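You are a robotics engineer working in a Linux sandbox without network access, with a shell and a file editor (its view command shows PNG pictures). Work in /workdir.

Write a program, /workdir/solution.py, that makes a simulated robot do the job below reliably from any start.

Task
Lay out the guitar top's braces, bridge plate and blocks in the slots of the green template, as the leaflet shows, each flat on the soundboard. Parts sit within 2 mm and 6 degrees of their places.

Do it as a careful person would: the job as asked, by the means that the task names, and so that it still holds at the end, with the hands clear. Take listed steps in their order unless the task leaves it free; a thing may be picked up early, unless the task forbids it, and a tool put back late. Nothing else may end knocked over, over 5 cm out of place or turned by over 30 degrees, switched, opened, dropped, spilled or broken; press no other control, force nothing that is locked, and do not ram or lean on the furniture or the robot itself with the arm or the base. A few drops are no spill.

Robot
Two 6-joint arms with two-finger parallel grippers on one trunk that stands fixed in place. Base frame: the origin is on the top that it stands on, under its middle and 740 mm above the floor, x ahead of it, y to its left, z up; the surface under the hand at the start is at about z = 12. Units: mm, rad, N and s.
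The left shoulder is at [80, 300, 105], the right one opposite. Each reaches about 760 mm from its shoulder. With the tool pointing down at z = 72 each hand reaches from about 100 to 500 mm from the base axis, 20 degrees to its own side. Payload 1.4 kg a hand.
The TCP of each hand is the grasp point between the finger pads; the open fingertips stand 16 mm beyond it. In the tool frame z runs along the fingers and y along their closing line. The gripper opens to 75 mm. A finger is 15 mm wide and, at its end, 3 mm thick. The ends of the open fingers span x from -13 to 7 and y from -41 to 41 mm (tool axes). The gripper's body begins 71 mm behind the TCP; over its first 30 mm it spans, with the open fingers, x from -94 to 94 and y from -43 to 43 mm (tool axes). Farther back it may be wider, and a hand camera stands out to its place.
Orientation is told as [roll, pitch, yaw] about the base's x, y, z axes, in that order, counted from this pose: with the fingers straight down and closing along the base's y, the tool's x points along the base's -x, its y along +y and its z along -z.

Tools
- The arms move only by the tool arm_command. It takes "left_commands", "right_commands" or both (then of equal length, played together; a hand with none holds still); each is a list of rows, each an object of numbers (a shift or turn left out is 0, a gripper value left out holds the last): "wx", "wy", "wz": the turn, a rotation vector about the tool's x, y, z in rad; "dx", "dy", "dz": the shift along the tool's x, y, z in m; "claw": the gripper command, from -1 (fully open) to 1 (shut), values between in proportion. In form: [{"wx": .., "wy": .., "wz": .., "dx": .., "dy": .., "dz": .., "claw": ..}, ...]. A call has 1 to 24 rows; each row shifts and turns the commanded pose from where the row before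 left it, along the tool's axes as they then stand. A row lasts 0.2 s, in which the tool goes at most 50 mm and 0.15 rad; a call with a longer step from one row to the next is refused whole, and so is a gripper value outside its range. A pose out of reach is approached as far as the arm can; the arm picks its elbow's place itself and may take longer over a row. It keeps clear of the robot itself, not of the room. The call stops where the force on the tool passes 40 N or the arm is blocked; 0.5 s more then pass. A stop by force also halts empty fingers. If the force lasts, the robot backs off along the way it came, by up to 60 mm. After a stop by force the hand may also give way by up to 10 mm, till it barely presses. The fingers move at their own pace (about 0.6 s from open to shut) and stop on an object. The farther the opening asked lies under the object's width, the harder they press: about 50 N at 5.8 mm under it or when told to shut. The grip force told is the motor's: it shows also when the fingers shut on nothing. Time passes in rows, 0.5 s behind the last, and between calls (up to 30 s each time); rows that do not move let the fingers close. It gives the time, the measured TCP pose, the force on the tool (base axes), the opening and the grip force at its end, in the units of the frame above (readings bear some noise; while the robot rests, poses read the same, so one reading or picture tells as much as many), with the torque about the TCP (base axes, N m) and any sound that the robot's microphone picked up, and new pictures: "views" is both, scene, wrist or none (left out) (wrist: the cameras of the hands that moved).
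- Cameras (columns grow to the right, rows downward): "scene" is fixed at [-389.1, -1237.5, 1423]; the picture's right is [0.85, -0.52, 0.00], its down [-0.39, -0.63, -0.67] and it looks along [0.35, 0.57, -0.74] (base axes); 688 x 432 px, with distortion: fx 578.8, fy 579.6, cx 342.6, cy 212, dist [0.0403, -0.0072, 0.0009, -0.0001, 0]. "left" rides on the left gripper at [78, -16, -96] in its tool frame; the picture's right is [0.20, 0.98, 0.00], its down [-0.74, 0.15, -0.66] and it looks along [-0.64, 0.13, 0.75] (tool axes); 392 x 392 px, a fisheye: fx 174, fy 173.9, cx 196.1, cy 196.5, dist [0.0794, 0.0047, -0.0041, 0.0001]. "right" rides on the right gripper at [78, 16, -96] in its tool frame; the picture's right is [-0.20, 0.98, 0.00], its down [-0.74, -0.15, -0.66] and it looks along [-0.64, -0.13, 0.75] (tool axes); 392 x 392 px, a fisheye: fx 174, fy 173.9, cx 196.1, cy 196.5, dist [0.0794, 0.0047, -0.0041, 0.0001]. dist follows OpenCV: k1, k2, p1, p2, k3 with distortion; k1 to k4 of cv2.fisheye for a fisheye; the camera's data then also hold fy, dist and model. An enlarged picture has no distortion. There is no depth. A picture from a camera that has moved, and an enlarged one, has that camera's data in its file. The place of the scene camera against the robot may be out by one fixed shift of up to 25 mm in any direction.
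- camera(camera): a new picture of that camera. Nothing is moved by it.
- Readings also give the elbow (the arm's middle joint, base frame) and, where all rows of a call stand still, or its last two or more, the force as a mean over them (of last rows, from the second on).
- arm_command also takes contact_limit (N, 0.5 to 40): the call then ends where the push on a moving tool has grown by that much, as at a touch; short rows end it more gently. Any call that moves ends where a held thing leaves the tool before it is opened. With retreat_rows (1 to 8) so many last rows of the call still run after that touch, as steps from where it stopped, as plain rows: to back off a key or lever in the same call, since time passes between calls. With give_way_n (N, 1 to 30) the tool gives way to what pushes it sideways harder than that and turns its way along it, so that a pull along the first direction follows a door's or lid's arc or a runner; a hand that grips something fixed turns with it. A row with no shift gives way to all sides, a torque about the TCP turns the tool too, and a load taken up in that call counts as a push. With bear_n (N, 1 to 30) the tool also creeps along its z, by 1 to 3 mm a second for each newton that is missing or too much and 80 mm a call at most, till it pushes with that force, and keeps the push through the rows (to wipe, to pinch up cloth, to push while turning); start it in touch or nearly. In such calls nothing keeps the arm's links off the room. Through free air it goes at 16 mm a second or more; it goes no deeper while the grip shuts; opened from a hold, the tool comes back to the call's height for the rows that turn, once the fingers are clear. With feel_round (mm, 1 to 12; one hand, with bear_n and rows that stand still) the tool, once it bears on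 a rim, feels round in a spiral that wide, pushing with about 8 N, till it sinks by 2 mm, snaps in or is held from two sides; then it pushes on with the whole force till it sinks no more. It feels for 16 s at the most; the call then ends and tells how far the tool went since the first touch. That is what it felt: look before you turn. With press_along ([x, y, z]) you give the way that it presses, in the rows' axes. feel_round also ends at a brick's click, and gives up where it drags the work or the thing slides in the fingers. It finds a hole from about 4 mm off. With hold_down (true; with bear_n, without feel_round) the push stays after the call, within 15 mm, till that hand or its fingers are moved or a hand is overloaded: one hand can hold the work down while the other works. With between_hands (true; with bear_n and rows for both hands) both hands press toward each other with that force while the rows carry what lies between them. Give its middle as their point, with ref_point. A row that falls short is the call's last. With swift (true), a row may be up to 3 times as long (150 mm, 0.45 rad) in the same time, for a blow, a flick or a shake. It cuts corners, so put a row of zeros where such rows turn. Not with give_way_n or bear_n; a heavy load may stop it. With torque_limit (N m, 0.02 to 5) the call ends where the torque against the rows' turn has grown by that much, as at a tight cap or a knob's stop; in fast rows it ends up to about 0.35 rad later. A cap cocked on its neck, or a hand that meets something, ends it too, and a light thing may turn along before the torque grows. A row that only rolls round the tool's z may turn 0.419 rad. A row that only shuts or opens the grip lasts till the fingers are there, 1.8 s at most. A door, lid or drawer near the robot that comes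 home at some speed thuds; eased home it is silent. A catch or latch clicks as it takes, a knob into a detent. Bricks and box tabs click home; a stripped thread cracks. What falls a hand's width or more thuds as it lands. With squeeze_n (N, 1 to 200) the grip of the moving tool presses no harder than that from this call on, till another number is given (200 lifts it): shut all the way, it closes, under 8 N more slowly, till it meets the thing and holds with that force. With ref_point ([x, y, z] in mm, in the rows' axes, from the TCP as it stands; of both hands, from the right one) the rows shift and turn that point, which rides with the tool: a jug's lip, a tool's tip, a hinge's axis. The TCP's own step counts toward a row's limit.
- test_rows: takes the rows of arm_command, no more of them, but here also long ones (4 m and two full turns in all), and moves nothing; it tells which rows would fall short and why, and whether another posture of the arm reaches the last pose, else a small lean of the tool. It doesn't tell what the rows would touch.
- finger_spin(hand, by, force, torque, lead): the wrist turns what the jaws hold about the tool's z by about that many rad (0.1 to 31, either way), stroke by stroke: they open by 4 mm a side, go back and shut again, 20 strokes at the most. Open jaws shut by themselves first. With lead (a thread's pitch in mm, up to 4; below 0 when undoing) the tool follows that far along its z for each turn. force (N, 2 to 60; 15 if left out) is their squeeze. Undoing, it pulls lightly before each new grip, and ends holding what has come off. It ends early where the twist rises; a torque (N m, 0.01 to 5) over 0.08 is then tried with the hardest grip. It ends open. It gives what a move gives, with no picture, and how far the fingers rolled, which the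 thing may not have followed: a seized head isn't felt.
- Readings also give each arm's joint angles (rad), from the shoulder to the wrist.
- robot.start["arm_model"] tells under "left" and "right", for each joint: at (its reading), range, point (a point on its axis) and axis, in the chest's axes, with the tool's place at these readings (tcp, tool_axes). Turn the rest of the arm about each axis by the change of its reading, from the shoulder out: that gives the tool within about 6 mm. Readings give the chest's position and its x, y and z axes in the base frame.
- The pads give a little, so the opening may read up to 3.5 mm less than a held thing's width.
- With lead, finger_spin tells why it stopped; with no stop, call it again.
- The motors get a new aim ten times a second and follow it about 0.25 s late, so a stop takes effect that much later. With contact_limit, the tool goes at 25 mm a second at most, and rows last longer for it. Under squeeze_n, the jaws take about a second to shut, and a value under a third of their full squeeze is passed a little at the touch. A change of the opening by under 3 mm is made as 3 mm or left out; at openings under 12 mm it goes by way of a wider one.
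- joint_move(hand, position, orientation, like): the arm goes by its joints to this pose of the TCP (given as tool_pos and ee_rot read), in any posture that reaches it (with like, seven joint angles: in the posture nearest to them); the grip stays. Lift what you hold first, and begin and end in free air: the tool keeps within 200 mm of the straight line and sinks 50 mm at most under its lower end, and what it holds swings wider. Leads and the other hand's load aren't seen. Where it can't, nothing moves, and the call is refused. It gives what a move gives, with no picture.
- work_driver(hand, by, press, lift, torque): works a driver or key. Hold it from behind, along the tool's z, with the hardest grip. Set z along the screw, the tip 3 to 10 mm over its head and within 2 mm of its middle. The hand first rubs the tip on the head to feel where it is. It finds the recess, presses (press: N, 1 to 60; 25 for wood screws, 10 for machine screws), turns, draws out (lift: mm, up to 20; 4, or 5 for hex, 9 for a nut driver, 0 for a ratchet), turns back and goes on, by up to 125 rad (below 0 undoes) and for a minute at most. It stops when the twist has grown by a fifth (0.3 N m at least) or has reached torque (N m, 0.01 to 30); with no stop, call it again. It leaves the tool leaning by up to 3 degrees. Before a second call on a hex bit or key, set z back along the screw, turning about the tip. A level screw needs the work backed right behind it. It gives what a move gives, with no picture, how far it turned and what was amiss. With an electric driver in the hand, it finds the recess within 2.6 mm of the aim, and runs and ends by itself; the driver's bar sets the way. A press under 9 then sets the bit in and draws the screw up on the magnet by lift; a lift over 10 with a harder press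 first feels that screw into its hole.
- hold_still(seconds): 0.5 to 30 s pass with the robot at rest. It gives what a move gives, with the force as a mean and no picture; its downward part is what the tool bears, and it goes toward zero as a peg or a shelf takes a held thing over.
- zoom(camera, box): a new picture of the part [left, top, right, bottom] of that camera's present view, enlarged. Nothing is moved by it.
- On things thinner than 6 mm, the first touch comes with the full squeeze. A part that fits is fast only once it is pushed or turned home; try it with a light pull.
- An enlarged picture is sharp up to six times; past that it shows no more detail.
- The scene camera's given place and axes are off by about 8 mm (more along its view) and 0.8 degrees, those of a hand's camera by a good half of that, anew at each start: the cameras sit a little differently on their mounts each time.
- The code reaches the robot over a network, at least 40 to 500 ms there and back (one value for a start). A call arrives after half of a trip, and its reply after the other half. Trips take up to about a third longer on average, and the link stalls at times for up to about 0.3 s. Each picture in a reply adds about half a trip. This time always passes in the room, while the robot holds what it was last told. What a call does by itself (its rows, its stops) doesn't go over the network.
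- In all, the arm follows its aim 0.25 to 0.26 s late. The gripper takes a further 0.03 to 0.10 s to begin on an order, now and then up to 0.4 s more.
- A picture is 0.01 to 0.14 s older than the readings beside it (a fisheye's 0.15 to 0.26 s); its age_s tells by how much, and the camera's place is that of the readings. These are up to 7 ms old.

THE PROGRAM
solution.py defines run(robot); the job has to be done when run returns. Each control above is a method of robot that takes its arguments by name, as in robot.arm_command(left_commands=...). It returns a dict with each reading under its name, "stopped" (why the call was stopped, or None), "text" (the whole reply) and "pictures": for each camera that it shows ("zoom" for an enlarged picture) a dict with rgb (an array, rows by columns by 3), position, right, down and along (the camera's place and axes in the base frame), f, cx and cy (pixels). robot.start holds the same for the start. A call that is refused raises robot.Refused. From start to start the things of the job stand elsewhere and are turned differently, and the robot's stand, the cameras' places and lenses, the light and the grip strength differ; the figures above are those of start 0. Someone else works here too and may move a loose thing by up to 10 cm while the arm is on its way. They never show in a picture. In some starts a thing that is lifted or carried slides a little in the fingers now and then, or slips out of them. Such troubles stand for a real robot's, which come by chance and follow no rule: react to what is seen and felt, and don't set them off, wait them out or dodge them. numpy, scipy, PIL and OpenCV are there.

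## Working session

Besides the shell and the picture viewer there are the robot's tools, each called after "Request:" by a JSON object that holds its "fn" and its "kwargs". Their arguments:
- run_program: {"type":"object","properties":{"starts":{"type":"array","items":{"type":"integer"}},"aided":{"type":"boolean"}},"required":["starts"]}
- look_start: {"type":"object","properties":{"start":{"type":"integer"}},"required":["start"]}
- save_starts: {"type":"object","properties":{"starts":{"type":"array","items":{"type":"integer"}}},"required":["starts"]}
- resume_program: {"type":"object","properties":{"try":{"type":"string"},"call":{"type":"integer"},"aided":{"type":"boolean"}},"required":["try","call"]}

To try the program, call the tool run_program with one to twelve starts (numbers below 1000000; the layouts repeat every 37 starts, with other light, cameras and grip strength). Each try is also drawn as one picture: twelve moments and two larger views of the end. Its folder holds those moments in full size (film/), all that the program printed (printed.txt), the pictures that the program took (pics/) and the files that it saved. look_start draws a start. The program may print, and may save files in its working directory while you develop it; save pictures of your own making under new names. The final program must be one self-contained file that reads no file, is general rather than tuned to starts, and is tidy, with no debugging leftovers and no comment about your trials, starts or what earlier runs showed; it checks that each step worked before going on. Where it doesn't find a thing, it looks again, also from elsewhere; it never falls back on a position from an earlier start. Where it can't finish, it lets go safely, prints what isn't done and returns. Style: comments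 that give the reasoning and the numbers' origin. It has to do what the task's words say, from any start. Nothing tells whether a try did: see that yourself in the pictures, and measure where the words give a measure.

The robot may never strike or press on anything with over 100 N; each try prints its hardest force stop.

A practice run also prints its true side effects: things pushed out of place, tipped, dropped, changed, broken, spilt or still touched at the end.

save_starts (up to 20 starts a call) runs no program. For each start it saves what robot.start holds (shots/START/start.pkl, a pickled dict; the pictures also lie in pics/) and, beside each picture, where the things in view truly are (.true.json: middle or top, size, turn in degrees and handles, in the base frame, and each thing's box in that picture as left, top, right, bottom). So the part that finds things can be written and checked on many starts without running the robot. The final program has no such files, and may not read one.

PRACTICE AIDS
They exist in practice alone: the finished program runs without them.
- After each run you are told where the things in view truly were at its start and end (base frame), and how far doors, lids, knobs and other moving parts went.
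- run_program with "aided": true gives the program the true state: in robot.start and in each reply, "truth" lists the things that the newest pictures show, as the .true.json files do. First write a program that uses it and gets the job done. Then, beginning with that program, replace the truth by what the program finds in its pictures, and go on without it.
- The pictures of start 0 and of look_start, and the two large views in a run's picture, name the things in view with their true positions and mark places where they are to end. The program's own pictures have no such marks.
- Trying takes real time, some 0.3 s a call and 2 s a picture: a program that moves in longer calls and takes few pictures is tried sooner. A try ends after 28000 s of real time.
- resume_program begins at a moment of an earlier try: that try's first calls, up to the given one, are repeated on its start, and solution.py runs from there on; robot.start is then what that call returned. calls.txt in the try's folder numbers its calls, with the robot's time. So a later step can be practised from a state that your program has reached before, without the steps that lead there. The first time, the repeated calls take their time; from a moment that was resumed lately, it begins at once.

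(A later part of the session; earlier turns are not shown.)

View /workdir/runs/027_start33/film.png

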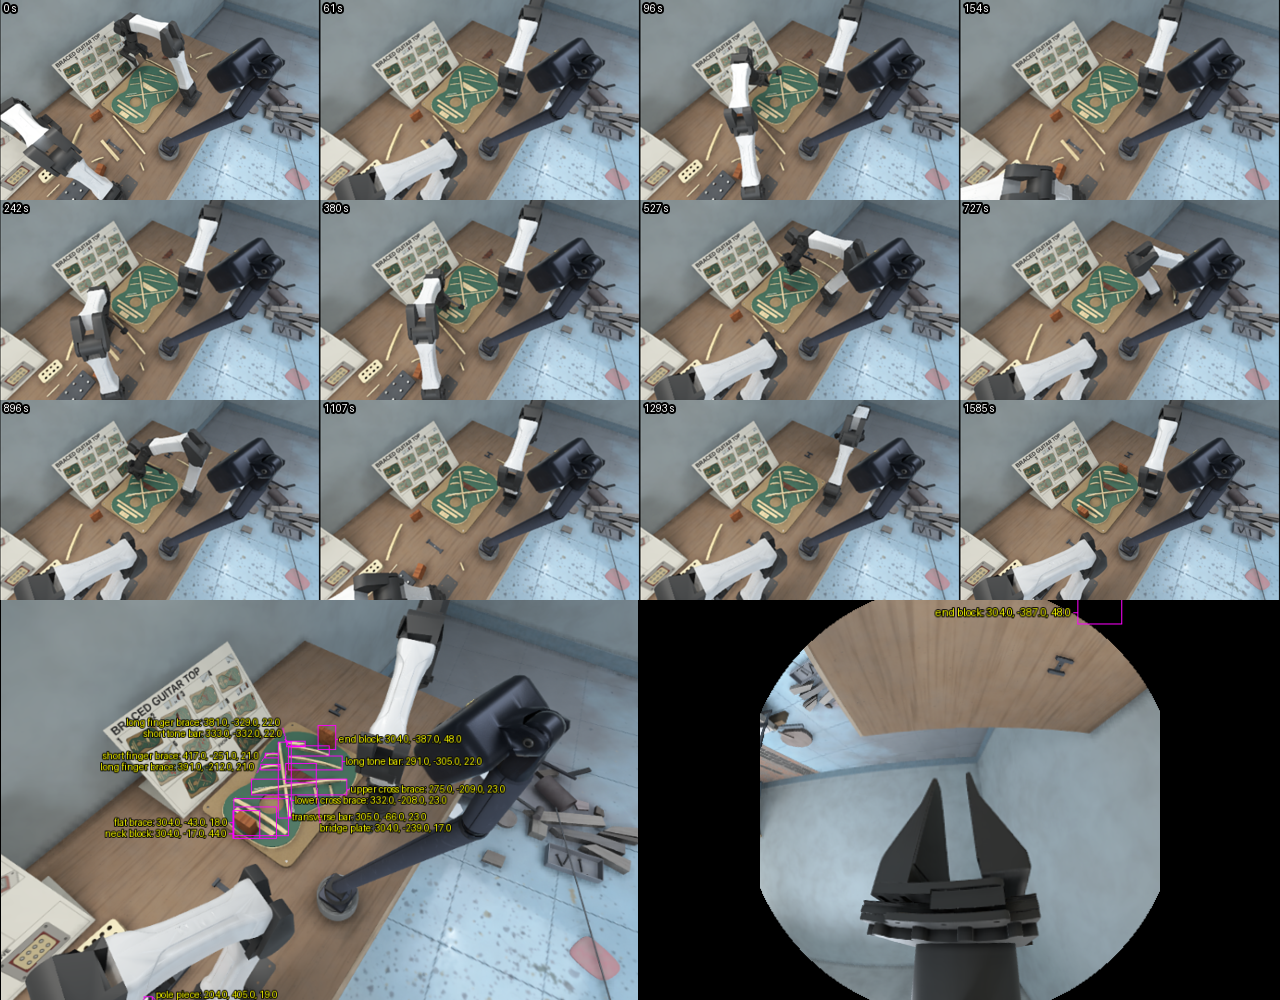

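```bash
cd /workdir; ls; wc -l src/*; cat src/10_geometry.py src/20_kit.py
```

```text
build.py
dev
pics
runs
shots
solution.py
src
start0
view
   180 src/10_geometry.py
   106 src/20_kit.py
   322 src/30_vision.py
   163 src/35_parts.py
   235 src/40_arm.py
   170 src/50_space.py
    50 src/55_grasps.py
   245 src/60_survey.py
   230 src/70_handling.py
   199 src/80_job.py
  1900 total
import contextlib
import functools
import itertools

import cv2
import numpy as np
from scipy.ndimage import distance_transform_edt, gaussian_filter1d, map_coordinates
from scipy.optimize import least_squares
from scipy.sparse.csgraph import dijkstra
from scipy.spatial import ConvexHull
from scipy.spatial.transform import Rotation

# ----------------------------------------------------------------------------------------------
# Geometry. Units are mm and rad; a pose is a 4 x 4 matrix.
# ----------------------------------------------------------------------------------------------

UP = np.array([0.0, 0.0, 1.0])
TOOL_DOWN = np.diag([-1.0, 1.0, -1.0, 1.0])  # the tool's axes at zero roll, pitch and yaw


def shift(x=0.0, y=0.0, z=0.0):
    """A translation; arrays give a stack of them."""
    pose = np.tile(np.eye(4), np.broadcast(x, y, z).shape + (1, 1))
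    pose[..., 0, 3], pose[..., 1, 3], pose[..., 2, 3] = x, y, z
    return pose


def turn(axis, angle):
    """A rotation about x, y or z (axis 0, 1, 2); an array gives a stack of them."""
    i, j = (axis + 1) % 3, (axis + 2) % 3
    pose = np.tile(np.eye(4), np.shape(angle) + (1, 1))
    pose[..., i, i] = pose[..., j, j] = np.cos(angle)
    pose[..., j, i] = np.sin(angle)
    pose[..., i, j] = -pose[..., j, i]
    return pose


def flat_pose(x, y, z, yaw):
    return shift(x, y, z) @ turn(2, yaw)


def frame(axes, origin):
    """The pose whose axes are nearest to the given columns."""
    u, _, v = np.linalg.svd(axes)
    pose = shift(*origin)
    pose[:3, :3] = u @ v
    return pose


def inverse(pose):
    return np.linalg.inv(pose)


def place(pose, points):
    return np.asarray(points, float) @ pose[:3, :3].T + pose[:3, 3]


def place_each(poses, points):
    return points @ np.swapaxes(poses[..., :3, :3], -1, -2) + poses[..., None, :3, 3]


def from_twist(twist):
    """A pose from six numbers: a shift and a rotation vector."""
    pose = np.eye(4)
    pose[:3, 3] = twist[:3]
    pose[:3, :3] = cv2.Rodrigues(np.array(twist[3:6], float))[0]
    return pose


def to_twist(pose):
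    return np.concatenate([pose[..., :3, 3], Rotation.from_matrix(pose[..., :3, :3]).as_rotvec()], -1)


def yaw_of(pose):
    return np.arctan2(pose[1, 0], pose[0, 0])


def norm(vectors):
    return np.linalg.norm(vectors, axis=-1)


def unit(vectors):
    return vectors / (norm(vectors)[..., None] + 1e-12)


def dot(a, b):
    return (a * b).sum(-1)


def wrap(angle):
    return (angle + np.pi) % (2 * np.pi) - np.pi


def grown(points, margin):
    return (points[:, None] + margin * np.vstack([np.eye(3), -np.eye(3)])).reshape(-1, 3)


def segment_distance(points, a, b):
    along = np.clip(dot(points - a, b - a) / (dot(b - a, b - a) + 1e-9), 0, 1)
    return norm(points - a - along[..., None] * (b - a))


def box_distance(points, pose, low, high):
    """Distance from a box given in the axes of a pose; below zero inside it."""
    local = place(inverse(pose), points)
    beyond = np.maximum(low - local, local - high)
    return norm(np.maximum(beyond, 0)) + np.minimum(beyond.max(-1), 0)


class Linkage:
    """Closed-form kinematics of one arm, with its lengths and ranges from the robot's arm_model.

    The six angles are: azimuth, three bends in the arm's upright plane, the hand's sideways
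    lean and its spin. The last two axes meet in one point, the wrist, which lies in that plane.
    """

    def __init__(self, model, chest):
        real = [i for i, (low, high) in enumerate(model["range"]) if high > low]
        points = place(chest, model["point"])[real]
        axes = np.array(model["axis"])[real] @ chest[:3, :3].T
        tool = chest @ frame(np.transpose(model["tool_axes"]), model["tcp"])
        wrist = points[5] + axes[5] * dot(points[4] - points[5], axes[5])
        self.foot = np.array([*points[0, :2], 0.0])
        self.shoulder = shift(norm(points[1, :2] - points[0, :2]), 0, points[1, 2])
        self.lengths = norm(np.diff([*points[1:4], wrist], axis=0))
        self.wrist_in_tool = place(inverse(tool), wrist)
        angles = self.solve(tool)
        sense = np.sign(dot(self.jacobian(angles)[3:].T, axes))
        spans = np.array(model["range"])[real] - np.array(model["at"])[real, None]
        self.low, self.high = np.sort(angles[:, None] + sense[:, None] * spans).T
        self.low[2] = 0.3  # a nearly straight elbow steers badly

    def frames(self, q):
        """The frames at the foot, shoulder, elbow, forearm's end, wrist and TCP."""
        q = np.asarray(q, float)
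        foot = shift(*self.foot) @ turn(2, q[..., 0])
        shoulder = foot @ self.shoulder @ turn(1, q[..., 1])
        elbow = shoulder @ shift(z=self.lengths[0]) @ turn(1, q[..., 2])
        forearm = elbow @ shift(z=self.lengths[1]) @ turn(1, q[..., 3] - np.pi)
        wrist = forearm @ shift(z=-self.lengths[2]) @ turn(0, q[..., 4])
        tool = wrist @ turn(2, q[..., 5]) @ TOOL_DOWN @ shift(*-self.wrist_in_tool)
        return foot, shoulder, elbow, forearm, wrist, tool

    def tool(self, q):
        return self.frames(q)[-1]

    def jacobian(self, q):
        """Shift of the TCP and turn of the tool (base axes) for each joint's turn."""
        frames = self.frames(q)
        columns = []
        for link, axis in ((0, 2), (1, 1), (2, 1), (3, 1), (4, 0), (4, 2)):
            direction = frames[link][:3, axis]
            columns.append([*np.cross(direction, frames[-1][:3, 3] - frames[link][:3, 3]), *direction])
        return np.transpose(columns)

    def solve(self, tool):
        """Joint angles for tool poses; for those out of reach the elbow comes out straight."""
        wrist = tool[..., :3, 3] + tool[..., :3, :3] @ self.wrist_in_tool - self.foot
        azimuth = np.arctan2(wrist[..., 1], wrist[..., 0])
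        hand = turn(2, -azimuth) @ tool @ TOOL_DOWN
        pitch = np.arctan2(hand[..., 0, 2], hand[..., 2, 2])
        lean = -np.arcsin(np.clip(hand[..., 1, 2], -1, 1))
        spin = np.arctan2(hand[..., 1, 0], hand[..., 1, 1])
        upper, fore, last = self.lengths
        out = norm(wrist[..., :2]) + last * np.sin(pitch) - self.shoulder[0, 3]
        up = wrist[..., 2] + last * np.cos(pitch) - self.shoulder[2, 3]
        cosine = (out ** 2 + up ** 2 - upper ** 2 - fore ** 2) / (2 * upper * fore)
        elbow = np.arccos(np.clip(cosine, -1, 1))
        shoulder = np.arctan2(out, up) - np.arctan2(fore * np.sin(elbow), upper + fore * np.cos(elbow))
        return np.stack([azimuth, shoulder, elbow, np.pi + pitch - shoulder - elbow, lean, spin], -1)

    def sag(self, q):
        """How far the joints give, unread, under the hand's weight: in proportion to its lever."""
        upper, fore, last = np.moveaxis(np.sin(np.cumsum(q[..., 1:4], -1)) * (self.lengths + (0, 0, 56)), -1, 0)
        levers = [0 * last, upper + fore + last, fore + last, last, -56 * np.sin(q[..., 4]), 0 * last]
        return np.stack(levers, -1) * [0, 3e-5, 3e-5, 8e-5, 24e-5, 0]  # rad per mm, measured with the cameras

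    def room(self, q):
        """The angle left to the nearest limit."""
        return np.minimum(q - self.low, self.high - q).min(-1)


# ----------------------------------------------------------------------------------------------
# The kit, measured in enlarged pictures of the parts and the template.
# A part's frame lies in the middle of its underside: x along it, y across it (the way it is
# gripped), z up. The template's frame lies on its upper face where the two long slots cross,
# with x toward the end block.
# ----------------------------------------------------------------------------------------------

TEMPLATE_HEIGHT = 19.0  # upper face over the bench
SLOT_DEPTH = 4.0
BOARD_HEIGHT = 12.0  # of the work board under the soundboard
BOARD = (np.array([-190.0, -159.0, -TEMPLATE_HEIGHT]), np.array([230.0, 159.0, 0.0]))  # with all on it
SOUND_HOLE = (-64.0, 35.0)  # x of its middle, radius
HALF_OUTLINE = np.array([
    (-183.1, 0.0), (-182.5, 24.0), (-181.0, 43.0), (-178.7, 58.5), (-176.1, 69.8), (-171.6, 80.4),
    (-164.6, 90.8), (-155.6, 99.9), (-145.4, 107.4), (-135.2, 112.4), (-123.1, 115.6), (-110.5, 116.1),
    (-98.0, 114.4), (-86.6, 112.0), (-75.5, 108.8), (-65.8, 105.1), (-56.2, 100.5), (-47.0, 97.9),
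    (-37.5, 97.1), (-29.5, 98.2), (-20.5, 101.3), (-12.2, 104.9), (-3.4, 109.3), (5.5, 114.4),
    (14.0, 119.9), (23.6, 125.4), (35.4, 131.4), (45.4, 136.0), (57.3, 140.8), (68.5, 144.4),
    (81.1, 147.5), (93.0, 149.6), (105.7, 150.9), (119.4, 150.9), (131.4, 149.7), (143.3, 147.3),
    (156.3, 143.4), (167.8, 137.8), (178.5, 130.0), (188.2, 120.4), (197.0, 108.8), (203.9, 97.4),
    (210.0, 84.4), (214.8, 70.5), (218.2, 55.6), (220.5, 41.0), (222.1, 25.2), (222.9, 10.0), (223.0, 0.0)])
OUTLINE = np.vstack([HALF_OUTLINE, HALF_OUTLINE[-2:0:-1] * [1, -1]])
NOTCH_X = -40.0  # both cross braces are notched 100 mm from their end at the sound hole
STAND_HEIGHT = 8.0  # of the stands on which the thin parts are served
LOW_THINGS = 32.0  # the height of everything on the bench but the blocks and the leaflets
TOE_HEIGHT = 5.4  # of a tapered part at its ends
EDGE_ROUNDING = 0.7


class Shape:
    """A wooden part, taken as convex. A tapered one's top slopes down toward both ends."""

    def __init__(self, name, size, wood, tapered=False, notch=None, footprint=None, play=(0.6, 0.4)):
        self.name, self.wood, self.notch = name, wood, notch
        self.size = np.array(size, float)
        self.length, self.width, self.height = self.size
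        self.taper = min(0.3 * self.length, 55.0) if tapered else 0.0  # the length of a slope
        self.play = np.array(play)  # room in its slot at each end and each side
        self.thin = self.height < 8  # little of it stands out of the slot
        self.reversible = notch is None and footprint is None
        if footprint is None:
            footprint = np.array([(1, 1), (-1, 1), (-1, -1), (1, -1)]) * self.size[:2] / 2
        self.footprint = np.array(footprint, float)
        levels = [(0, 0), (0, TOE_HEIGHT), (self.taper, self.height)] if tapered else [(0, 0), (0, self.height)]
        self.corners = np.array([(x - np.sign(x) * inset, y, z) for inset, z in levels for x, y in self.footprint])
        self.middle = np.array([0, 0, self.height / 2])
        spine = np.linspace(-self.length / 2, self.length / 2, int(self.length / 20) + 2)[1:-1]
        self.outline = np.vstack([self.corners, np.outer(spine, (1, 0, 0))])  # for clearance checks
        hull = ConvexHull(self.corners)
        self.planes = np.unique(hull.equations.round(6), axis=0)
        # Points along all edges, each with the edge's direction and the normals of its two faces.
        on_plane = np.abs(self.corners @ self.planes[:, :3].T + self.planes[:, 3]) < 1e-2
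        samples = []
        for i, j in itertools.combinations(range(len(self.corners)), 2):
            faces = self.planes[on_plane[i] & on_plane[j], :3]
            if len(faces) == 2:
                span = self.corners[j] - self.corners[i]
                count = int(np.clip(np.sqrt(4 * norm(span)), 2, norm(span) / 1.2))
                for along in np.linspace(1.2, norm(span) - 1.2, count):
                    samples.append([self.corners[i] + unit(span) * along, unit(span), *faces])
        self.edge_points, self.edge_ways, self.faces_a, self.faces_b = np.transpose(samples, (1, 0, 2))

    def distance(self, points):
        """About how far points (in the part's frame) lie outside it; never too much."""
        return (points @ self.planes[:, :3].T + self.planes[:, 3]).max(-1)


FLAT_BRACE = Shape("flat brace", (140, 15, 6.5), "pale")
BRIDGE_PLATE = Shape("bridge plate", (112, 34, 4), "red", play=(0.5, 0.5),
                     footprint=[(56, -17), (56, -11), (28, 17), (-28, 17), (-56, -11), (-56, -17)])
LOWER_CROSS = Shape("lower cross brace", (280, 8, 16), "pale", tapered=True, notch="up")
UPPER_CROSS = Shape("upper cross brace", (280, 8, 16), "pale", tapered=True, notch="down")
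LONG_FINGER = Shape("long finger brace", (58, 7, 12), "pale", tapered=True)
SHORT_FINGER = Shape("short finger brace", (40, 7, 12), "pale", tapered=True)
LONG_TONE = Shape("long tone bar", (170, 7, 14), "pale", tapered=True)
SHORT_TONE = Shape("short tone bar", (130, 7, 14), "pale", tapered=True)
TRANSVERSE = Shape("transverse bar", (190, 12, 16), "pale", tapered=True)
NECK_BLOCK = Shape("neck block", (56, 26, 58), "red", play=(0.4, 0.6))
END_BLOCK = Shape("end block", (56, 15, 66), "red", play=(0.4, 0.6))
SPACER = Shape("maple spacer", (60, 5, 9), "pale")  # of another kit, but easily taken for a finger brace


class Slot:
    def __init__(self, shape, turned, x, y, yaw):
        """A slot at (x, y, yaw in degrees) in the template's axes turned by so many degrees."""
        self.shape = shape
        self.seat = turn(2, np.radians(turned)) @ flat_pose(x, y, -SLOT_DEPTH, np.radians(yaw))
        self.seats = [self.seat, self.seat @ turn(2, np.pi)] if shape.reversible else [self.seat]
        rim = shape.footprint * (1 + 2 * shape.play / shape.size[:2])
        self.rim = place(self.seat, np.c_[rim, np.zeros(len(rim))])[:, :2]


# In the order of the leaflet's steps 2 to 8.
SLOTS = [
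    Slot(FLAT_BRACE, 0, -137, 0, 90), Slot(BRIDGE_PLATE, 0, 59, 0, 90),
    Slot(LOWER_CROSS, 45, 40, 0, 0),
    Slot(UPPER_CROSS, -45, 40, 0, 0),
    Slot(LONG_FINGER, 45, 84, 38, 90), Slot(SHORT_FINGER, 45, 130, 29, 90),
    Slot(LONG_FINGER, -45, 84, -38, 90), Slot(SHORT_FINGER, -45, 130, -29, 90),
    Slot(LONG_TONE, 0, 125, -12, -70), Slot(SHORT_TONE, 0, 152, 30, -70),
    Slot(TRANSVERSE, 0, -114, 0, 90),
    Slot(NECK_BLOCK, 0, -163, 0, 90), Slot(END_BLOCK, 0, 208, 0, 90),
]
SHAPES = list(dict.fromkeys(slot.shape for slot in SLOTS))
```

```bash
cd /workdir; cat src/30_vision.py
```

```text
# ----------------------------------------------------------------------------------------------
# Pictures, and fitting a model's edges to them
# ----------------------------------------------------------------------------------------------

FINGERTIP_Z = 16.0  # the fingertips' place along the tool's z
FINGERTIP_X = (-5.0, 7.0)  # the span of their flat end
# A finger's cross-sections, from pictures of it: tool z, tool x of its back edge, its thickness.
FINGER_SECTIONS = np.array([(FINGERTIP_Z, FINGERTIP_X[0], 3), (-14, -37, 8), (-40, -85, 20), (-56, -94, 26)])


def hull_planes(points):
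    return np.unique(ConvexHull(points).equations.round(6), axis=0)


def moved_planes(planes, pose):
    return planes @ inverse(pose)


FINGER_PIECES = [hull_planes([(x, y, z) for z, back, thick in pair for x in (back, FINGERTIP_X[1]) for y in (0, thick)])
                 for pair in zip(FINGER_SECTIONS, FINGER_SECTIONS[1:])]
GRIPPER_BODY = hull_planes(list(itertools.product((-94, 7), (-50, 50), (-56, -260))))


def gripper_solids(tool, opening):
    """The gripper as convex pieces, each given by its planes in the base frame."""
    solids = [moved_planes(GRIPPER_BODY, tool)]
    for side in (-1, 1):
        finger = tool @ np.diag([1, side, 1, 1]) @ shift(y=opening / 2)
        solids += [moved_planes(piece, finger) for piece in FINGER_PIECES]
    return solids


def hidden(eye, points, solids, margin):
    """Which points lie behind or in one of the convex solids, these being grown by the margin."""
    result = np.zeros(points.shape[:-1], bool)
    for planes in solids:
        at_eye = planes[:, :3] @ eye + planes[:, 3] - margin
        fall = at_eye - (points @ planes[:, :3].T + planes[:, 3] - margin)
        crossing = at_eye / np.where(fall == 0, 1e-9, fall)
        result |= np.where(fall >= 0, crossing, 0).max(-1) < np.minimum(np.where(fall < 0, crossing, 1).min(-1), 1)
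    return result


def sample(image, pixels, outside=0.0):
    flat = np.ascontiguousarray(pixels.reshape(len(pixels), -1, 2), np.float32)
    values = cv2.remap(image, flat, None, cv2.INTER_LINEAR, borderValue=(outside,) * 4)
    return values.reshape(pixels.shape[:-1] + image.shape[2:])


def greenness(rgb):
    """About 0.2 on the template, 0 on grey and pale things, -0.1 on the bench."""
    return (rgb[..., 1] - rgb[..., 0]) / (rgb[..., 1] + rgb[..., 0] + 20)


class View:
    """A picture with its lens, and with the state of the arm if a hand's camera took it."""

    def __init__(self, picture, arm=None):
        self.rgb = picture["rgb"].astype(np.float32)
        self.size = np.array(self.rgb.shape[1::-1])
        self.focal = np.array([picture["f"], picture.get("fy", picture["f"])])
        self.centre = np.array([picture["cx"], picture["cy"]])
        self.lens, self.dist = picture.get("model"), picture.get("dist")
        self.pose = frame(np.transpose([picture[axis] for axis in ("right", "down", "along")]), picture["position"])
        self.gripper = []
        self.number = picture.get("number")  #DEV
        if arm is not None:
            self.side, self.q, self.opening = arm.side, arm.q, arm.opening
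            self.anchor(arm)

    def anchor(self, arm):
        """Set the camera's pose by the arm's present calibration."""
        self.tool = arm.frames(self.q)[-1]
        self.pose = self.tool @ arm.mount
        self.gripper = gripper_solids(self.tool, self.opening)

    def move(self, motion):
        self.pose, self.gripper = motion @ self.pose, [moved_planes(solid, motion) for solid in self.gripper]

    @property
    def eye(self):
        return self.pose[:3, 3]

    def project(self, points):
        local = (points - self.eye) @ self.pose[:3, :3]
        if self.lens == "fisheye":
            radius = norm(local[..., :2]) + 1e-9
            angle = np.arctan2(radius, local[..., 2])
            bent = angle * np.polyval([*self.dist[::-1], 1], np.minimum(angle ** 2, 2))
            plane = local[..., :2] * (bent / radius)[..., None]
        else:
            plane = local[..., :2] / np.maximum(local[..., 2:], 1e-3)
            if self.lens is not None:  # the tangential terms come to under half a pixel
                square = np.minimum(dot(plane, plane), 2)[..., None]
                plane = plane * (1 + square * (self.dist[0] + square * self.dist[1]))
        return plane * self.focal + self.centre

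    def rays(self, pixels):
        plane = (pixels - self.centre) / self.focal
        radius = norm(plane)[..., None] + 1e-9
        angles = np.linspace(0, 1.35, 400)
        probes = place(self.pose, np.c_[np.sin(angles), 0 * angles, np.cos(angles)])
        angle = np.interp(radius, (self.project(probes)[:, 0] - self.centre[0]) / self.focal[0], angles)
        return np.concatenate([plane / radius * np.sin(angle), np.cos(angle)], -1) @ self.pose[:3, :3].T

    def on_level(self, pixels, z):
        """Where the pixels' rays meet a level plane."""
        rays = self.rays(pixels)
        return self.eye + rays * ((z - self.eye[2]) / np.minimum(rays[..., 2:], -0.02))

    def framed(self, pixels, border=3):
        inside = ((pixels > border) & (pixels < self.size - 1 - border)).all(-1)
        if self.lens == "fisheye":  # its image circle is 1.2 focal lengths in radius
            inside &= norm(pixels - self.centre) < 1.2 * self.focal[0] - border
        return inside

    def shows(self, points, solids=(), margin=1.5):
        return self.framed(self.project(points)) & ~hidden(self.eye, points, [*self.gripper, *solids], margin)

    def clear_pixels(self, margin):
        """A mask of the pixels that show neither the gripper nor the rim of the lens."""
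        coarse = np.stack(np.meshgrid(*(np.arange(1.5, n, 4) for n in self.size)), -1)
        clear = self.framed(coarse, 0) & ~hidden(self.eye, self.eye + 400 * self.rays(coarse), self.gripper, margin)
        return cv2.resize(clear.astype(np.float32), self.size) > 0.8


class Fit:
    """A fitted pose, the share of visible edge points that agree with it, and its information."""

    def __init__(self, pose, share=0.0, count=0, information=None, error=np.inf):
        self.pose, self.share, self.count, self.information, self.error = pose, share, count, information, error


def slope_of(profiles):
    return gaussian_filter1d(profiles, 1.6, axis=1, order=1, mode="nearest")


def find_edges(target, view, pose, reach):
    """Search across each of the target's visible edge points, up to `reach` mm, for its edge.

    Gives the points, the edges' normals and places in the picture (nan if not found), and the
    pixels per mm.
    """
    points, ways, outward, kinds = target.edges(view, pose)
    there = place(pose, points)
    pixels = view.project(there)
    normals = unit((view.project(place(pose, points + 0.3 * ways)) - pixels)[:, ::-1] * [1, -1])
    normals *= np.sign(dot(view.project(place(pose, points + 0.3 * outward)) - pixels, normals))[:, None]
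    scale = norm(edge_gradient(view, pose, points, normals))
    if len(points) == 0:
        return points, normals, pixels, scale
    limit = np.clip(reach * scale, 1.5, 40)[:, None]
    steps = np.arange(-np.ceil(limit.max()) - 3, np.ceil(limit.max()) + 3.1, 0.5)
    lines = pixels[:, None] + normals[:, None] * steps[:, None]
    profiles = np.mean([sample(view.rgb, lines + normals[:, None, ::-1] * [aside, -aside]) for aside in (-1.3, 0, 1.3)], 0)
    smooth = gaussian_filter1d(profiles, 1.2, axis=1, mode="nearest")
    slope, plausible = target.judge(view, profiles, np.roll(smooth, 4, 1), np.roll(smooth, -4, 1), kinds)
    peaks = (slope >= np.roll(slope, 1, 1)) & (slope > np.roll(slope, -1, 1)) & (abs(steps) <= limit)
    merit = peaks * plausible * np.sqrt(abs(slope)) / (1 + 2 * (steps / limit) ** 2)
    best, rows = np.clip(merit.argmax(1), 1, len(steps) - 2), np.arange(len(points))
    before, at, after = slope[rows, best - 1], slope[rows, best], slope[rows, best + 1]
    offset = steps[best] + 0.25 * (before - after) / np.minimum(before - 2 * at + after, -1e-6)
    offset[merit.max(1) == 0] = np.nan
    return points, normals, pixels + normals * offset[:, None], scale


def edge_gradient(view, pose, points, normals):
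    """Pixels along the normals for each mm that the points move along their own frame's axes."""
    pixels = view.project(place(pose, points + 0.05 * np.vstack([np.zeros(3), np.eye(3)])[:, None]))
    return dot(pixels[1:] - pixels[0], normals).T / 0.05


FREE = (100, 100, 100, 1, 1, 1)


def fit_edges(target, views, pose, reaches, spread=FREE, expected=None):
    """Move a pose till the target's edges lie on those in the views.

    `reaches` are the search widths of the rounds; `spread` is how far (mm and rad, in its own
    axes) the pose may well lie from the expected one. Blur makes bright things look larger, so
    each view has a common offset of its edges as a further unknown.
    """
    expected = pose if expected is None else expected
    stiffness = np.r_[1 / np.square(spread), np.full(len(views), 1 / 0.3 ** 2)]
    swell = np.zeros(len(views))
    for reach in reaches:
        found = [find_edges(target, view, pose, reach) for view in views]
        scale = np.concatenate([entry[3] for entry in found])
        if len(scale) < 8:
            return Fit(pose)
        # An edge is good to 0.15 px and 0.1 mm. Neighbouring points err alike, so ten count as one.
        noise = np.hypot(0.15, 0.1 * scale)
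        tolerance = np.maximum(3 * noise, reach * scale / 3)
        for _ in range(3):
            rows, errors = [], []
            for k, (view, (points, normals, pixels, _)) in enumerate(zip(views, found)):
                gradient = edge_gradient(view, pose, points, normals)
                rows.append(np.c_[gradient, np.cross(points, gradient), np.eye(len(views))[[k] * len(points)]])
                errors.append(dot(view.project(place(pose, points)) - pixels, normals) + swell[k])
            rows, errors = np.vstack(rows), np.nan_to_num(np.concatenate(errors), nan=1e4)
            weights = 1 / (1 + (errors / tolerance) ** 2) ** 2 / (10 * noise ** 2)
            normal = rows.T @ (rows * weights[:, None]) + np.diag(stiffness)
            strain = np.r_[to_twist(inverse(expected) @ pose), swell]
            step = -np.linalg.solve(normal, rows.T @ (weights * errors) + stiffness * strain)
            pose, swell = pose @ from_twist(step), swell + step[6:]
    agree = abs(errors) < 3.5 * noise
    information = inverse(inverse(normal)[:6, :6])
    return Fit(pose, agree.mean(), agree.sum(), information, np.minimum(abs(errors) / noise, 5).mean())


class Fingers:
    """The outline of both fingers as their own hand's camera sees it, in the tool's frame."""

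    OUTER = [(7, 3.05, 13.5), (7, 8.1, -14), (7, 16.75, -34)]
    END = [(6.5, 0.6, 16), (6.5, 2.4, 16)]
    PAD_BEHIND = [(4, 0, 16), (-5, 0, 16), (-15, 0.2, 6)]  # the outline where the pad faces the camera
    PAD_FRONT = [(7, -0.1, 14), (7, -0.1, 0)]

    def edges(self, view, pose):
        eye = place(inverse(pose), view.eye)
        samples = []
        for side in (-1, 1):
            pad = self.PAD_BEHIND if side * eye[1] < view.opening / 2 else self.PAD_FRONT
            for line, outward in ((self.OUTER, (0, 1, 0)), (self.END, (0.7, 0, 0.7)), (pad, (0, -1, 0))):
                line = np.array(line, float) + [0, view.opening / 2, 0]
                for a, b in zip(line, line[1:]):
                    for along in np.linspace(0.1, 0.9, 12):
                        samples.append(np.array([a + (b - a) * along, unit(b - a), outward]) * [1, side, 1])
        samples = np.array(samples)
        samples = samples[view.framed(view.project(place(pose, samples[:, 0])))]
        return samples[:, 0], samples[:, 1], samples[:, 2], None

    def judge(self, view, profiles, inner, outer, kinds):
        slope = norm(slope_of(profiles))
        grey = np.ptp(inner, axis=-1) < 0.25 * inner.max(-1) + 6
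        return slope, grey & (inner.max(-1) < 130) & (outer.max(-1) > inner.max(-1) - 5) & (slope > 1.2)

    def fit(self, views):
        """The tool's pose in views taken from one place at different openings."""
        # The camera sits up to some 12 mm off its told place: try all shifts that show in a picture.
        tool = views[0].tool
        tip = np.array(self.END[0])
        sight = unit(tip - place(inverse(tool), views[0].eye))
        axes = np.array([sight, (0, 1, 0), unit(np.cross(sight, (0, 1, 0)))])
        span = np.arange(-13, 13.1, 0.8125)
        shifts = np.array(list(itertools.product(span[::2], span, span))) @ axes
        merit = 0
        for view in views:
            points, _, outward, _ = self.edges(view, tool)
            shade = np.log(cv2.GaussianBlur(view.rgb, (0, 0), 1.2) + 10)
            inner, outer = (sample(shade, view.project(place(tool, (points + sign * outward)[1::4, None] + shifts)), np.nan)
                            for sign in (-0.9, 0.9))
            brighter = outer.max(-1) > inner.max(-1)
            merit += np.nan_to_num(brighter * np.tanh(3 * norm(outer - inner)) * (np.ptp(inner, axis=-1) < 0.3)).sum(0)
        start = tool @ shift(*shifts[merit.argmax()])
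        return fit_edges(self, views, start, (2, 1.5, 1, 0.7, 0.5), (8, 8, 8, 0.01, 0.01, 0.01), tool)


class Template:
    """The edges of the green template: its outline, the sound hole and the slots still empty."""

    def __init__(self):
        angles = np.radians(np.arange(0, 360, 15))
        hole = np.c_[SOUND_HOLE[0] + SOUND_HOLE[1] * np.cos(angles), SOUND_HOLE[1] * np.sin(angles)]
        self.rims = [slot.rim for slot in SLOTS] + [hole, OUTLINE]  # green lies to the right of each
        samples = []
        for number, rim in enumerate(self.rims):
            for a, b in zip(rim, np.roll(rim, -1, 0)):
                way, length = unit(b - a), norm(b - a)
                for along in np.linspace(2.2, length - 2.2, max(2, int(length / 4))):
                    samples.append([*(a + way * along), 0, *way, 0, -way[1], way[0], 0, number])
        samples = np.array(samples)
        samples = samples[abs(samples[:, :2]).sum(1) > 9]  # there is no edge where the slots cross
        self.points, self.ways, self.outward = samples[:, :3], samples[:, 3:6], samples[:, 6:9]
        self.rim_numbers = samples[:, 9].astype(int)
        self.solids = []  # what lies or is held over it

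    def edges(self, view, pose):
        sight = place(inverse(pose), view.eye) - self.points
        facing = dot(sight, self.outward)
        # Where the green wall of a cut shows, the green ends at that wall's foot.
        points = self.points - np.outer(facing > 0, SLOT_DEPTH * UP)
        # Leave out slots of which too narrow a strip of floor shows to find its two edges apart.
        floor = np.where(self.rim_numbers < len(SLOTS), 7.8, 20) - SLOT_DEPTH * abs(facing) / sight[:, 2]
        strip = norm(view.project(place(pose, points + self.outward)) - view.project(place(pose, points))) * floor
        use = np.flatnonzero(strip > 3)
        use = use[view.shows(place(pose, points[use]), self.solids, 2.0)]
        return points[use], self.ways[use], self.outward[use], None

    def judge(self, view, profiles, inner, outer, kinds):
        slope = slope_of(profiles[..., 0])
        return slope, (greenness(inner) > 0.06) & (greenness(outer) < greenness(inner) - 0.05) & (slope > 1.5)

    def search(self, view, middle, span, yaws):
        """Slide the template over the view as seen from above; gives the best pose for each yaw, best first."""
        cell = 3.0
        steps = np.arange(-span - 300, span + 300.1, cell)
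        ground = np.stack([*np.meshgrid(middle[0] + steps, middle[1] + steps), np.full((len(steps),) * 2, TEMPLATE_HEIGHT)], -1)
        blue = np.maximum(view.rgb[..., 2] - view.rgb[..., 1], 0) / (view.rgb[..., 1] + 10)
        green = np.clip(10 * (greenness(view.rgb) - blue / 2) - 0.3, -1, 1) * view.clear_pixels(10)
        plan = sample(green, view.project(ground))
        found = []
        for yaw in yaws:
            stamp = np.zeros((201, 201), np.float32)
            board = [(BOARD[i][0], BOARD[j][1]) for i, j in ((0, 0), (0, 1), (1, 1), (1, 0))]
            for rim, value in [(np.array(board) * 1.12, -1), (OUTLINE, 1)] + [(rim, -1) for rim in self.rims[:-1]]:
                corners = rim @ turn(2, yaw)[:2, :2].T / cell + 100
                cv2.fillPoly(stamp, [corners.round().astype(np.int32)], value)
            _, merit, _, (column, row) = cv2.minMaxLoc(cv2.matchTemplate(plan, stamp, cv2.TM_CCORR))
            found.append((merit, flat_pose(*ground[row + 100, column + 100], yaw)))
        return [pose for _, pose in sorted(found, key=lambda entry: -entry[0])]

    def find(self, views, guess, span):
        """Fit the template to views from one place, when it may lie `span` mm off the guess."""
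        fit = fit_edges(self, views, guess, (5, 3, 1.5, 1))
        if fit.share < 0.7:
            yaws = yaw_of(guess) + np.radians(np.arange(-8, 8.1, 2))
            for start in self.search(views[0], guess[:2, 3], span, yaws)[:3]:
                fit = max(fit, fit_edges(self, views, start, (12, 8, 5, 3, 1.5, 1)), key=lambda f: f.share)
        return fit
```

```bash
cd /workdir; cat src/35_parts.py
```

```text
# ----------------------------------------------------------------------------------------------
# Seeing the wooden parts
# ----------------------------------------------------------------------------------------------

BLEACHED = 235  # in strong light pale wood is this bright and loses its colour


def tint(rgb):
    """A hue that neither shade nor the bench's grain changes: pale wood lies some 0.07 over the
    bench's, red wood 0.15 or more under it, the template far over it."""
    return np.log(rgb + 5) @ np.array([-0.65, 1, -0.35], np.float32)


def warmth(rgb):
    """About 0.3 on the bench and on pale wood, 0 on grey things."""
    return np.log(rgb + 5) @ np.array([1, 0, -1], np.float32)


def wood_masks(view):
    """How much each pixel looks like pale wood, red wood and bare bench (0 to 1)."""
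    rgb = cv2.GaussianBlur(view.rgb, (0, 0), 0.8 if view.lens else 1.3)
    hue, warm, clear = tint(rgb), warmth(rgb), view.clear_pixels(2)
    bench = clear & (warm > 0.15) & (abs(hue + 0.035) < 0.055)
    usual_hue, usual_warmth = (np.median(hue[bench]), np.median(warm[bench])) if bench.mean() > 0.1 else (-0.04, 0.3)
    hue, grey = hue - usual_hue, (warm < usual_warmth - 0.17) & (rgb[..., 1] < BLEACHED)
    pale = np.clip((hue - 0.02) / 0.03, 0, 1) * ~grey * (greenness(rgb) < 0.05)
    red = np.clip((-hue - 0.05) / 0.05, 0, 1)
    return {"pale": (pale * clear).astype(np.float32), "red": (red * clear).astype(np.float32),
            "bench": ((1 - pale) * (1 - red) * (clear & ~grey & (hue < 0.05))).astype(np.float32)}


class Silhouette:
    """The outline of a part, less what the given solids hide."""

    def __init__(self, shape, solids=()):
        self.shape, self.solids = shape, solids

    def rim(self, eyes):
        """For eyes in the part's frame: which edge points are on the outline, and the way out of it."""
        shape = self.shape
        sight = eyes[..., None, :] - shape.edge_points
        outward = unit(np.cross(shape.edge_ways, sight))
        outward *= np.sign(dot(outward, shape.faces_a + shape.faces_b))[..., None]
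        return dot(sight, shape.faces_a) * dot(sight, shape.faces_b) < 0, outward

    def edges(self, view, pose):
        shape = self.shape
        use, outward = self.rim(place(inverse(pose), view.eye))
        # The outline runs along the rounding of an edge, a little inside the sharp corner.
        axis = (shape.faces_a + shape.faces_b) / (1 + dot(shape.faces_a, shape.faces_b))[:, None]
        points = shape.edge_points + EDGE_ROUNDING * (outward - axis)
        use &= view.shows(place(pose, points), self.solids)
        return points[use], shape.edge_ways[use], outward[use], None

    def judge(self, view, profiles, inner, outer, kinds):
        change = slope_of(profiles)
        slope = np.hypot(change.mean(-1), 3 * (change[..., 1] - change[..., 0]))
        step = tint(inner) - tint(outer)
        if self.shape.wood == "red":
            return slope, (tint(inner) - warmth(inner) / 5 < -0.14) & (step < -0.05)
        wooden = (abs(tint(inner) - 0.05) < 0.085) & ((warmth(inner) > 0.03) | (inner[..., 1] > BLEACHED)) & (slope > 0.6)
        apart = (step > 0.025) | (step < -0.08) | (warmth(inner) - warmth(outer) > 0.12)
        return slope, wooden * np.where(apart, 1, 0.15 * (outer[..., 1] < 0.8 * inner[..., 1]))

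    def match(self, view, mask, poses, reach, every=1):
        """For each pose, the share of the outline that has wood `reach` mm inside and none outside."""
        use, outward = self.rim(place_each(inverse(poses), view.eye[None])[:, 0])
        use, outward, points = use[:, ::every], outward[:, ::every], self.shape.edge_points[::every]
        inner, outer = (sample(mask, view.project(place_each(poses, points + way * outward))) for way in (-reach, reach))
        return (use * inner * (1 - outer)).sum(1) / use.sum(1)

    def search(self, view, mask, poses, spread, random):
        """Improve the best of the poses by ever smaller random steps."""
        for scale, reach in ((1, 3), (0.5, 2.5), (0.25, 1.5), (0.12, 1), (0, 0.7)):
            pixels_per_mm = view.focal[0] / norm(poses[0, :3, 3] - view.eye)
            soft = cv2.GaussianBlur(mask, (0, 0), 0.6 * reach * pixels_per_mm)
            best = poses[np.argsort(-self.match(view, soft, poses, reach, 2))[:5]]
            poses = np.array([*best, *(pose @ from_twist(twist) for pose in best
                                       for twist in random.normal(size=(30, 6)) * spread * scale)])
        return poses[0]


def resting_spread(pose, aside, height, yaw, tilt):
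    """How far a resting part may be off, in its own axes, whichever face it lies on."""
    upright = abs(pose[2, :3]) > 0.7
    return np.r_[np.where(upright, height, aside), np.where(upright, yaw, tilt)]


class Patch:
    """A patch of wood colour in a view, laid out on the level of what lies on the bench."""

    def __init__(self, view, wood, pixels, floor):
        self.wood, self.eye, self.floor = wood, view.eye, floor
        self.points = view.on_level(pixels[::len(pixels) // 400 + 1], floor + (7 if wood == "pale" else 20))
        self.middle = self.points.mean(0)
        self.distance = norm(self.middle - self.eye)
        self.area = len(pixels) * (self.distance / view.focal[0]) ** 2

    def gap(self, other):
        """How far most of this patch lies from another of the same wood."""
        return np.median(norm(self.points[::4, None] - other.points[::4]).min(1)) if self.wood == other.wood else np.inf

    def ends(self, random):
        """The ends of its longest straight stretch: two parts that touch make one patch."""
        a, b = self.points[random.integers(len(self.points), size=(2, 80))]
        near = norm(np.cross(self.points[:, None] - a, unit(b - a))) < (11 if self.wood == "pale" else 40)
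        points = self.points[near[:, (near.sum(0) * (norm(b - a) > 5)).argmax()]]
        way = np.linalg.svd(points - points.mean(0), full_matrices=False)[2][0]
        along = (points - points.mean(0)) @ way
        return points.mean(0) + np.outer([along.min(), along.max()], way)


def patches_in(view, masks, where, floor=0.0):
    patches = []
    for wood in ("pale", "red"):
        count, labels, stats, _ = cv2.connectedComponentsWithStats(((masks[wood] > 0.5) & where).astype(np.uint8))
        patches += [Patch(view, wood, np.argwhere(labels == label)[:, ::-1], floor)
                    for label in range(1, count) if stats[label, cv2.CC_STAT_AREA] >= 8]
    return [patch for patch in patches if (120 if patch.wood == "pale" else 500) < patch.area < 25000]


def recognise(view, mask, patch, shapes, solids, random):
    """Which of the shapes makes a patch in an enlarged view, and in which pose; None if none does."""
    a, b = patch.ends(random)
    count, found = 300, []
    for shape in shapes:
        if shape.wood != patch.wood or shape.wood == "pale" and abs(norm(b - a) - shape.length) > 12 + 0.1 * shape.length:
            continue
        outline, loose = Silhouette(shape, solids), shape is FLAT_BRACE  # it may lean on its stand
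        yaws = np.arctan2(*(b - a)[1::-1]) + np.pi * np.arange(count) + random.normal(0, 4 / shape.length, count)
        if shape.height > LOW_THINGS:
            yaws = random.uniform(0, np.pi, count)
        # Upright, and then on a stand if it is thin, or else fallen on its side.
        for roll, lift in ((0, 0), (0, STAND_HEIGHT) if shape.thin else (np.pi / 2, 0)):
            height = patch.floor + lift + (shape.width if roll else shape.height) / 2
            middle = view.eye + ((a + b) / 2 - view.eye) * (view.eye[2] - height) / (view.eye[2] - a[2])
            poses = (flat_pose(*random.normal(middle, (3, 3, 2), (count, 3)).T, yaws)
                     @ turn(0, random.normal(roll, 0.4 * loose, count)) @ shift(*-shape.middle))
            spread = resting_spread(turn(0, roll), 2.5, 2, 4 / shape.length, 0.005) + loose * np.array([0, 0, 0, 0.2, 0.02, 0])
            start = outline.search(view, mask, poses, spread, random)
            fit = fit_edges(outline, [view], start, (4, 2, 1.2, 0.8, 0.5), 2 * spread)
            if fit.count > 25:
                found.append((fit.error + 0.3 * roll, fit.share, shape, fit.pose))
    found.sort(key=lambda entry: entry[0])
    log('recognise', patch.wood, patch.middle.round(), round(norm(b - a)), [(e[2].name, round(float(e[0]), 2), round(float(e[1]), 2), pp(e[3])[2:4].tolist()) for e in found[:3]])  #DEV
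    keep('recognise', view, patch.points, patch.wood, [e[2:] for e in found[:1]])  #DEV
    return found[0][2:] if found and found[0][1] > 0.65 else None


def notch_signs(view, pose):
    """How much a cross brace's look changes where a notch may be: (top, foot) by (at -x, at +x)."""
    side = np.sign(place(inverse(pose), view.eye)[1]) * LOWER_CROSS.width / 2
    steps = np.arange(-14, 14.1, 0.5)
    signs = np.zeros((2, 2))
    for row, lines in enumerate(([(y, LOWER_CROSS.height) for y in (-2, 0, 2)], [(side, z) for z in (3, 4.5, 6)])):
        for column, x in enumerate((NOTCH_X, -NOTCH_X)):
            rgb = sample(view.rgb, view.project(place(pose, [[(x + step, y, z) for step in steps] for y, z in lines]))).mean(0)
            looks = gaussian_filter1d(np.c_[np.log(rgb[:, 1] + 5), 3 * tint(rgb)], 2, axis=0)
            change = norm(looks - np.median(looks[abs(steps) > 8], 0))
            signs[row, column] = np.percentile(change[abs(steps) < 6], 75) - change[abs(steps) > 8].mean()
    return signs
```

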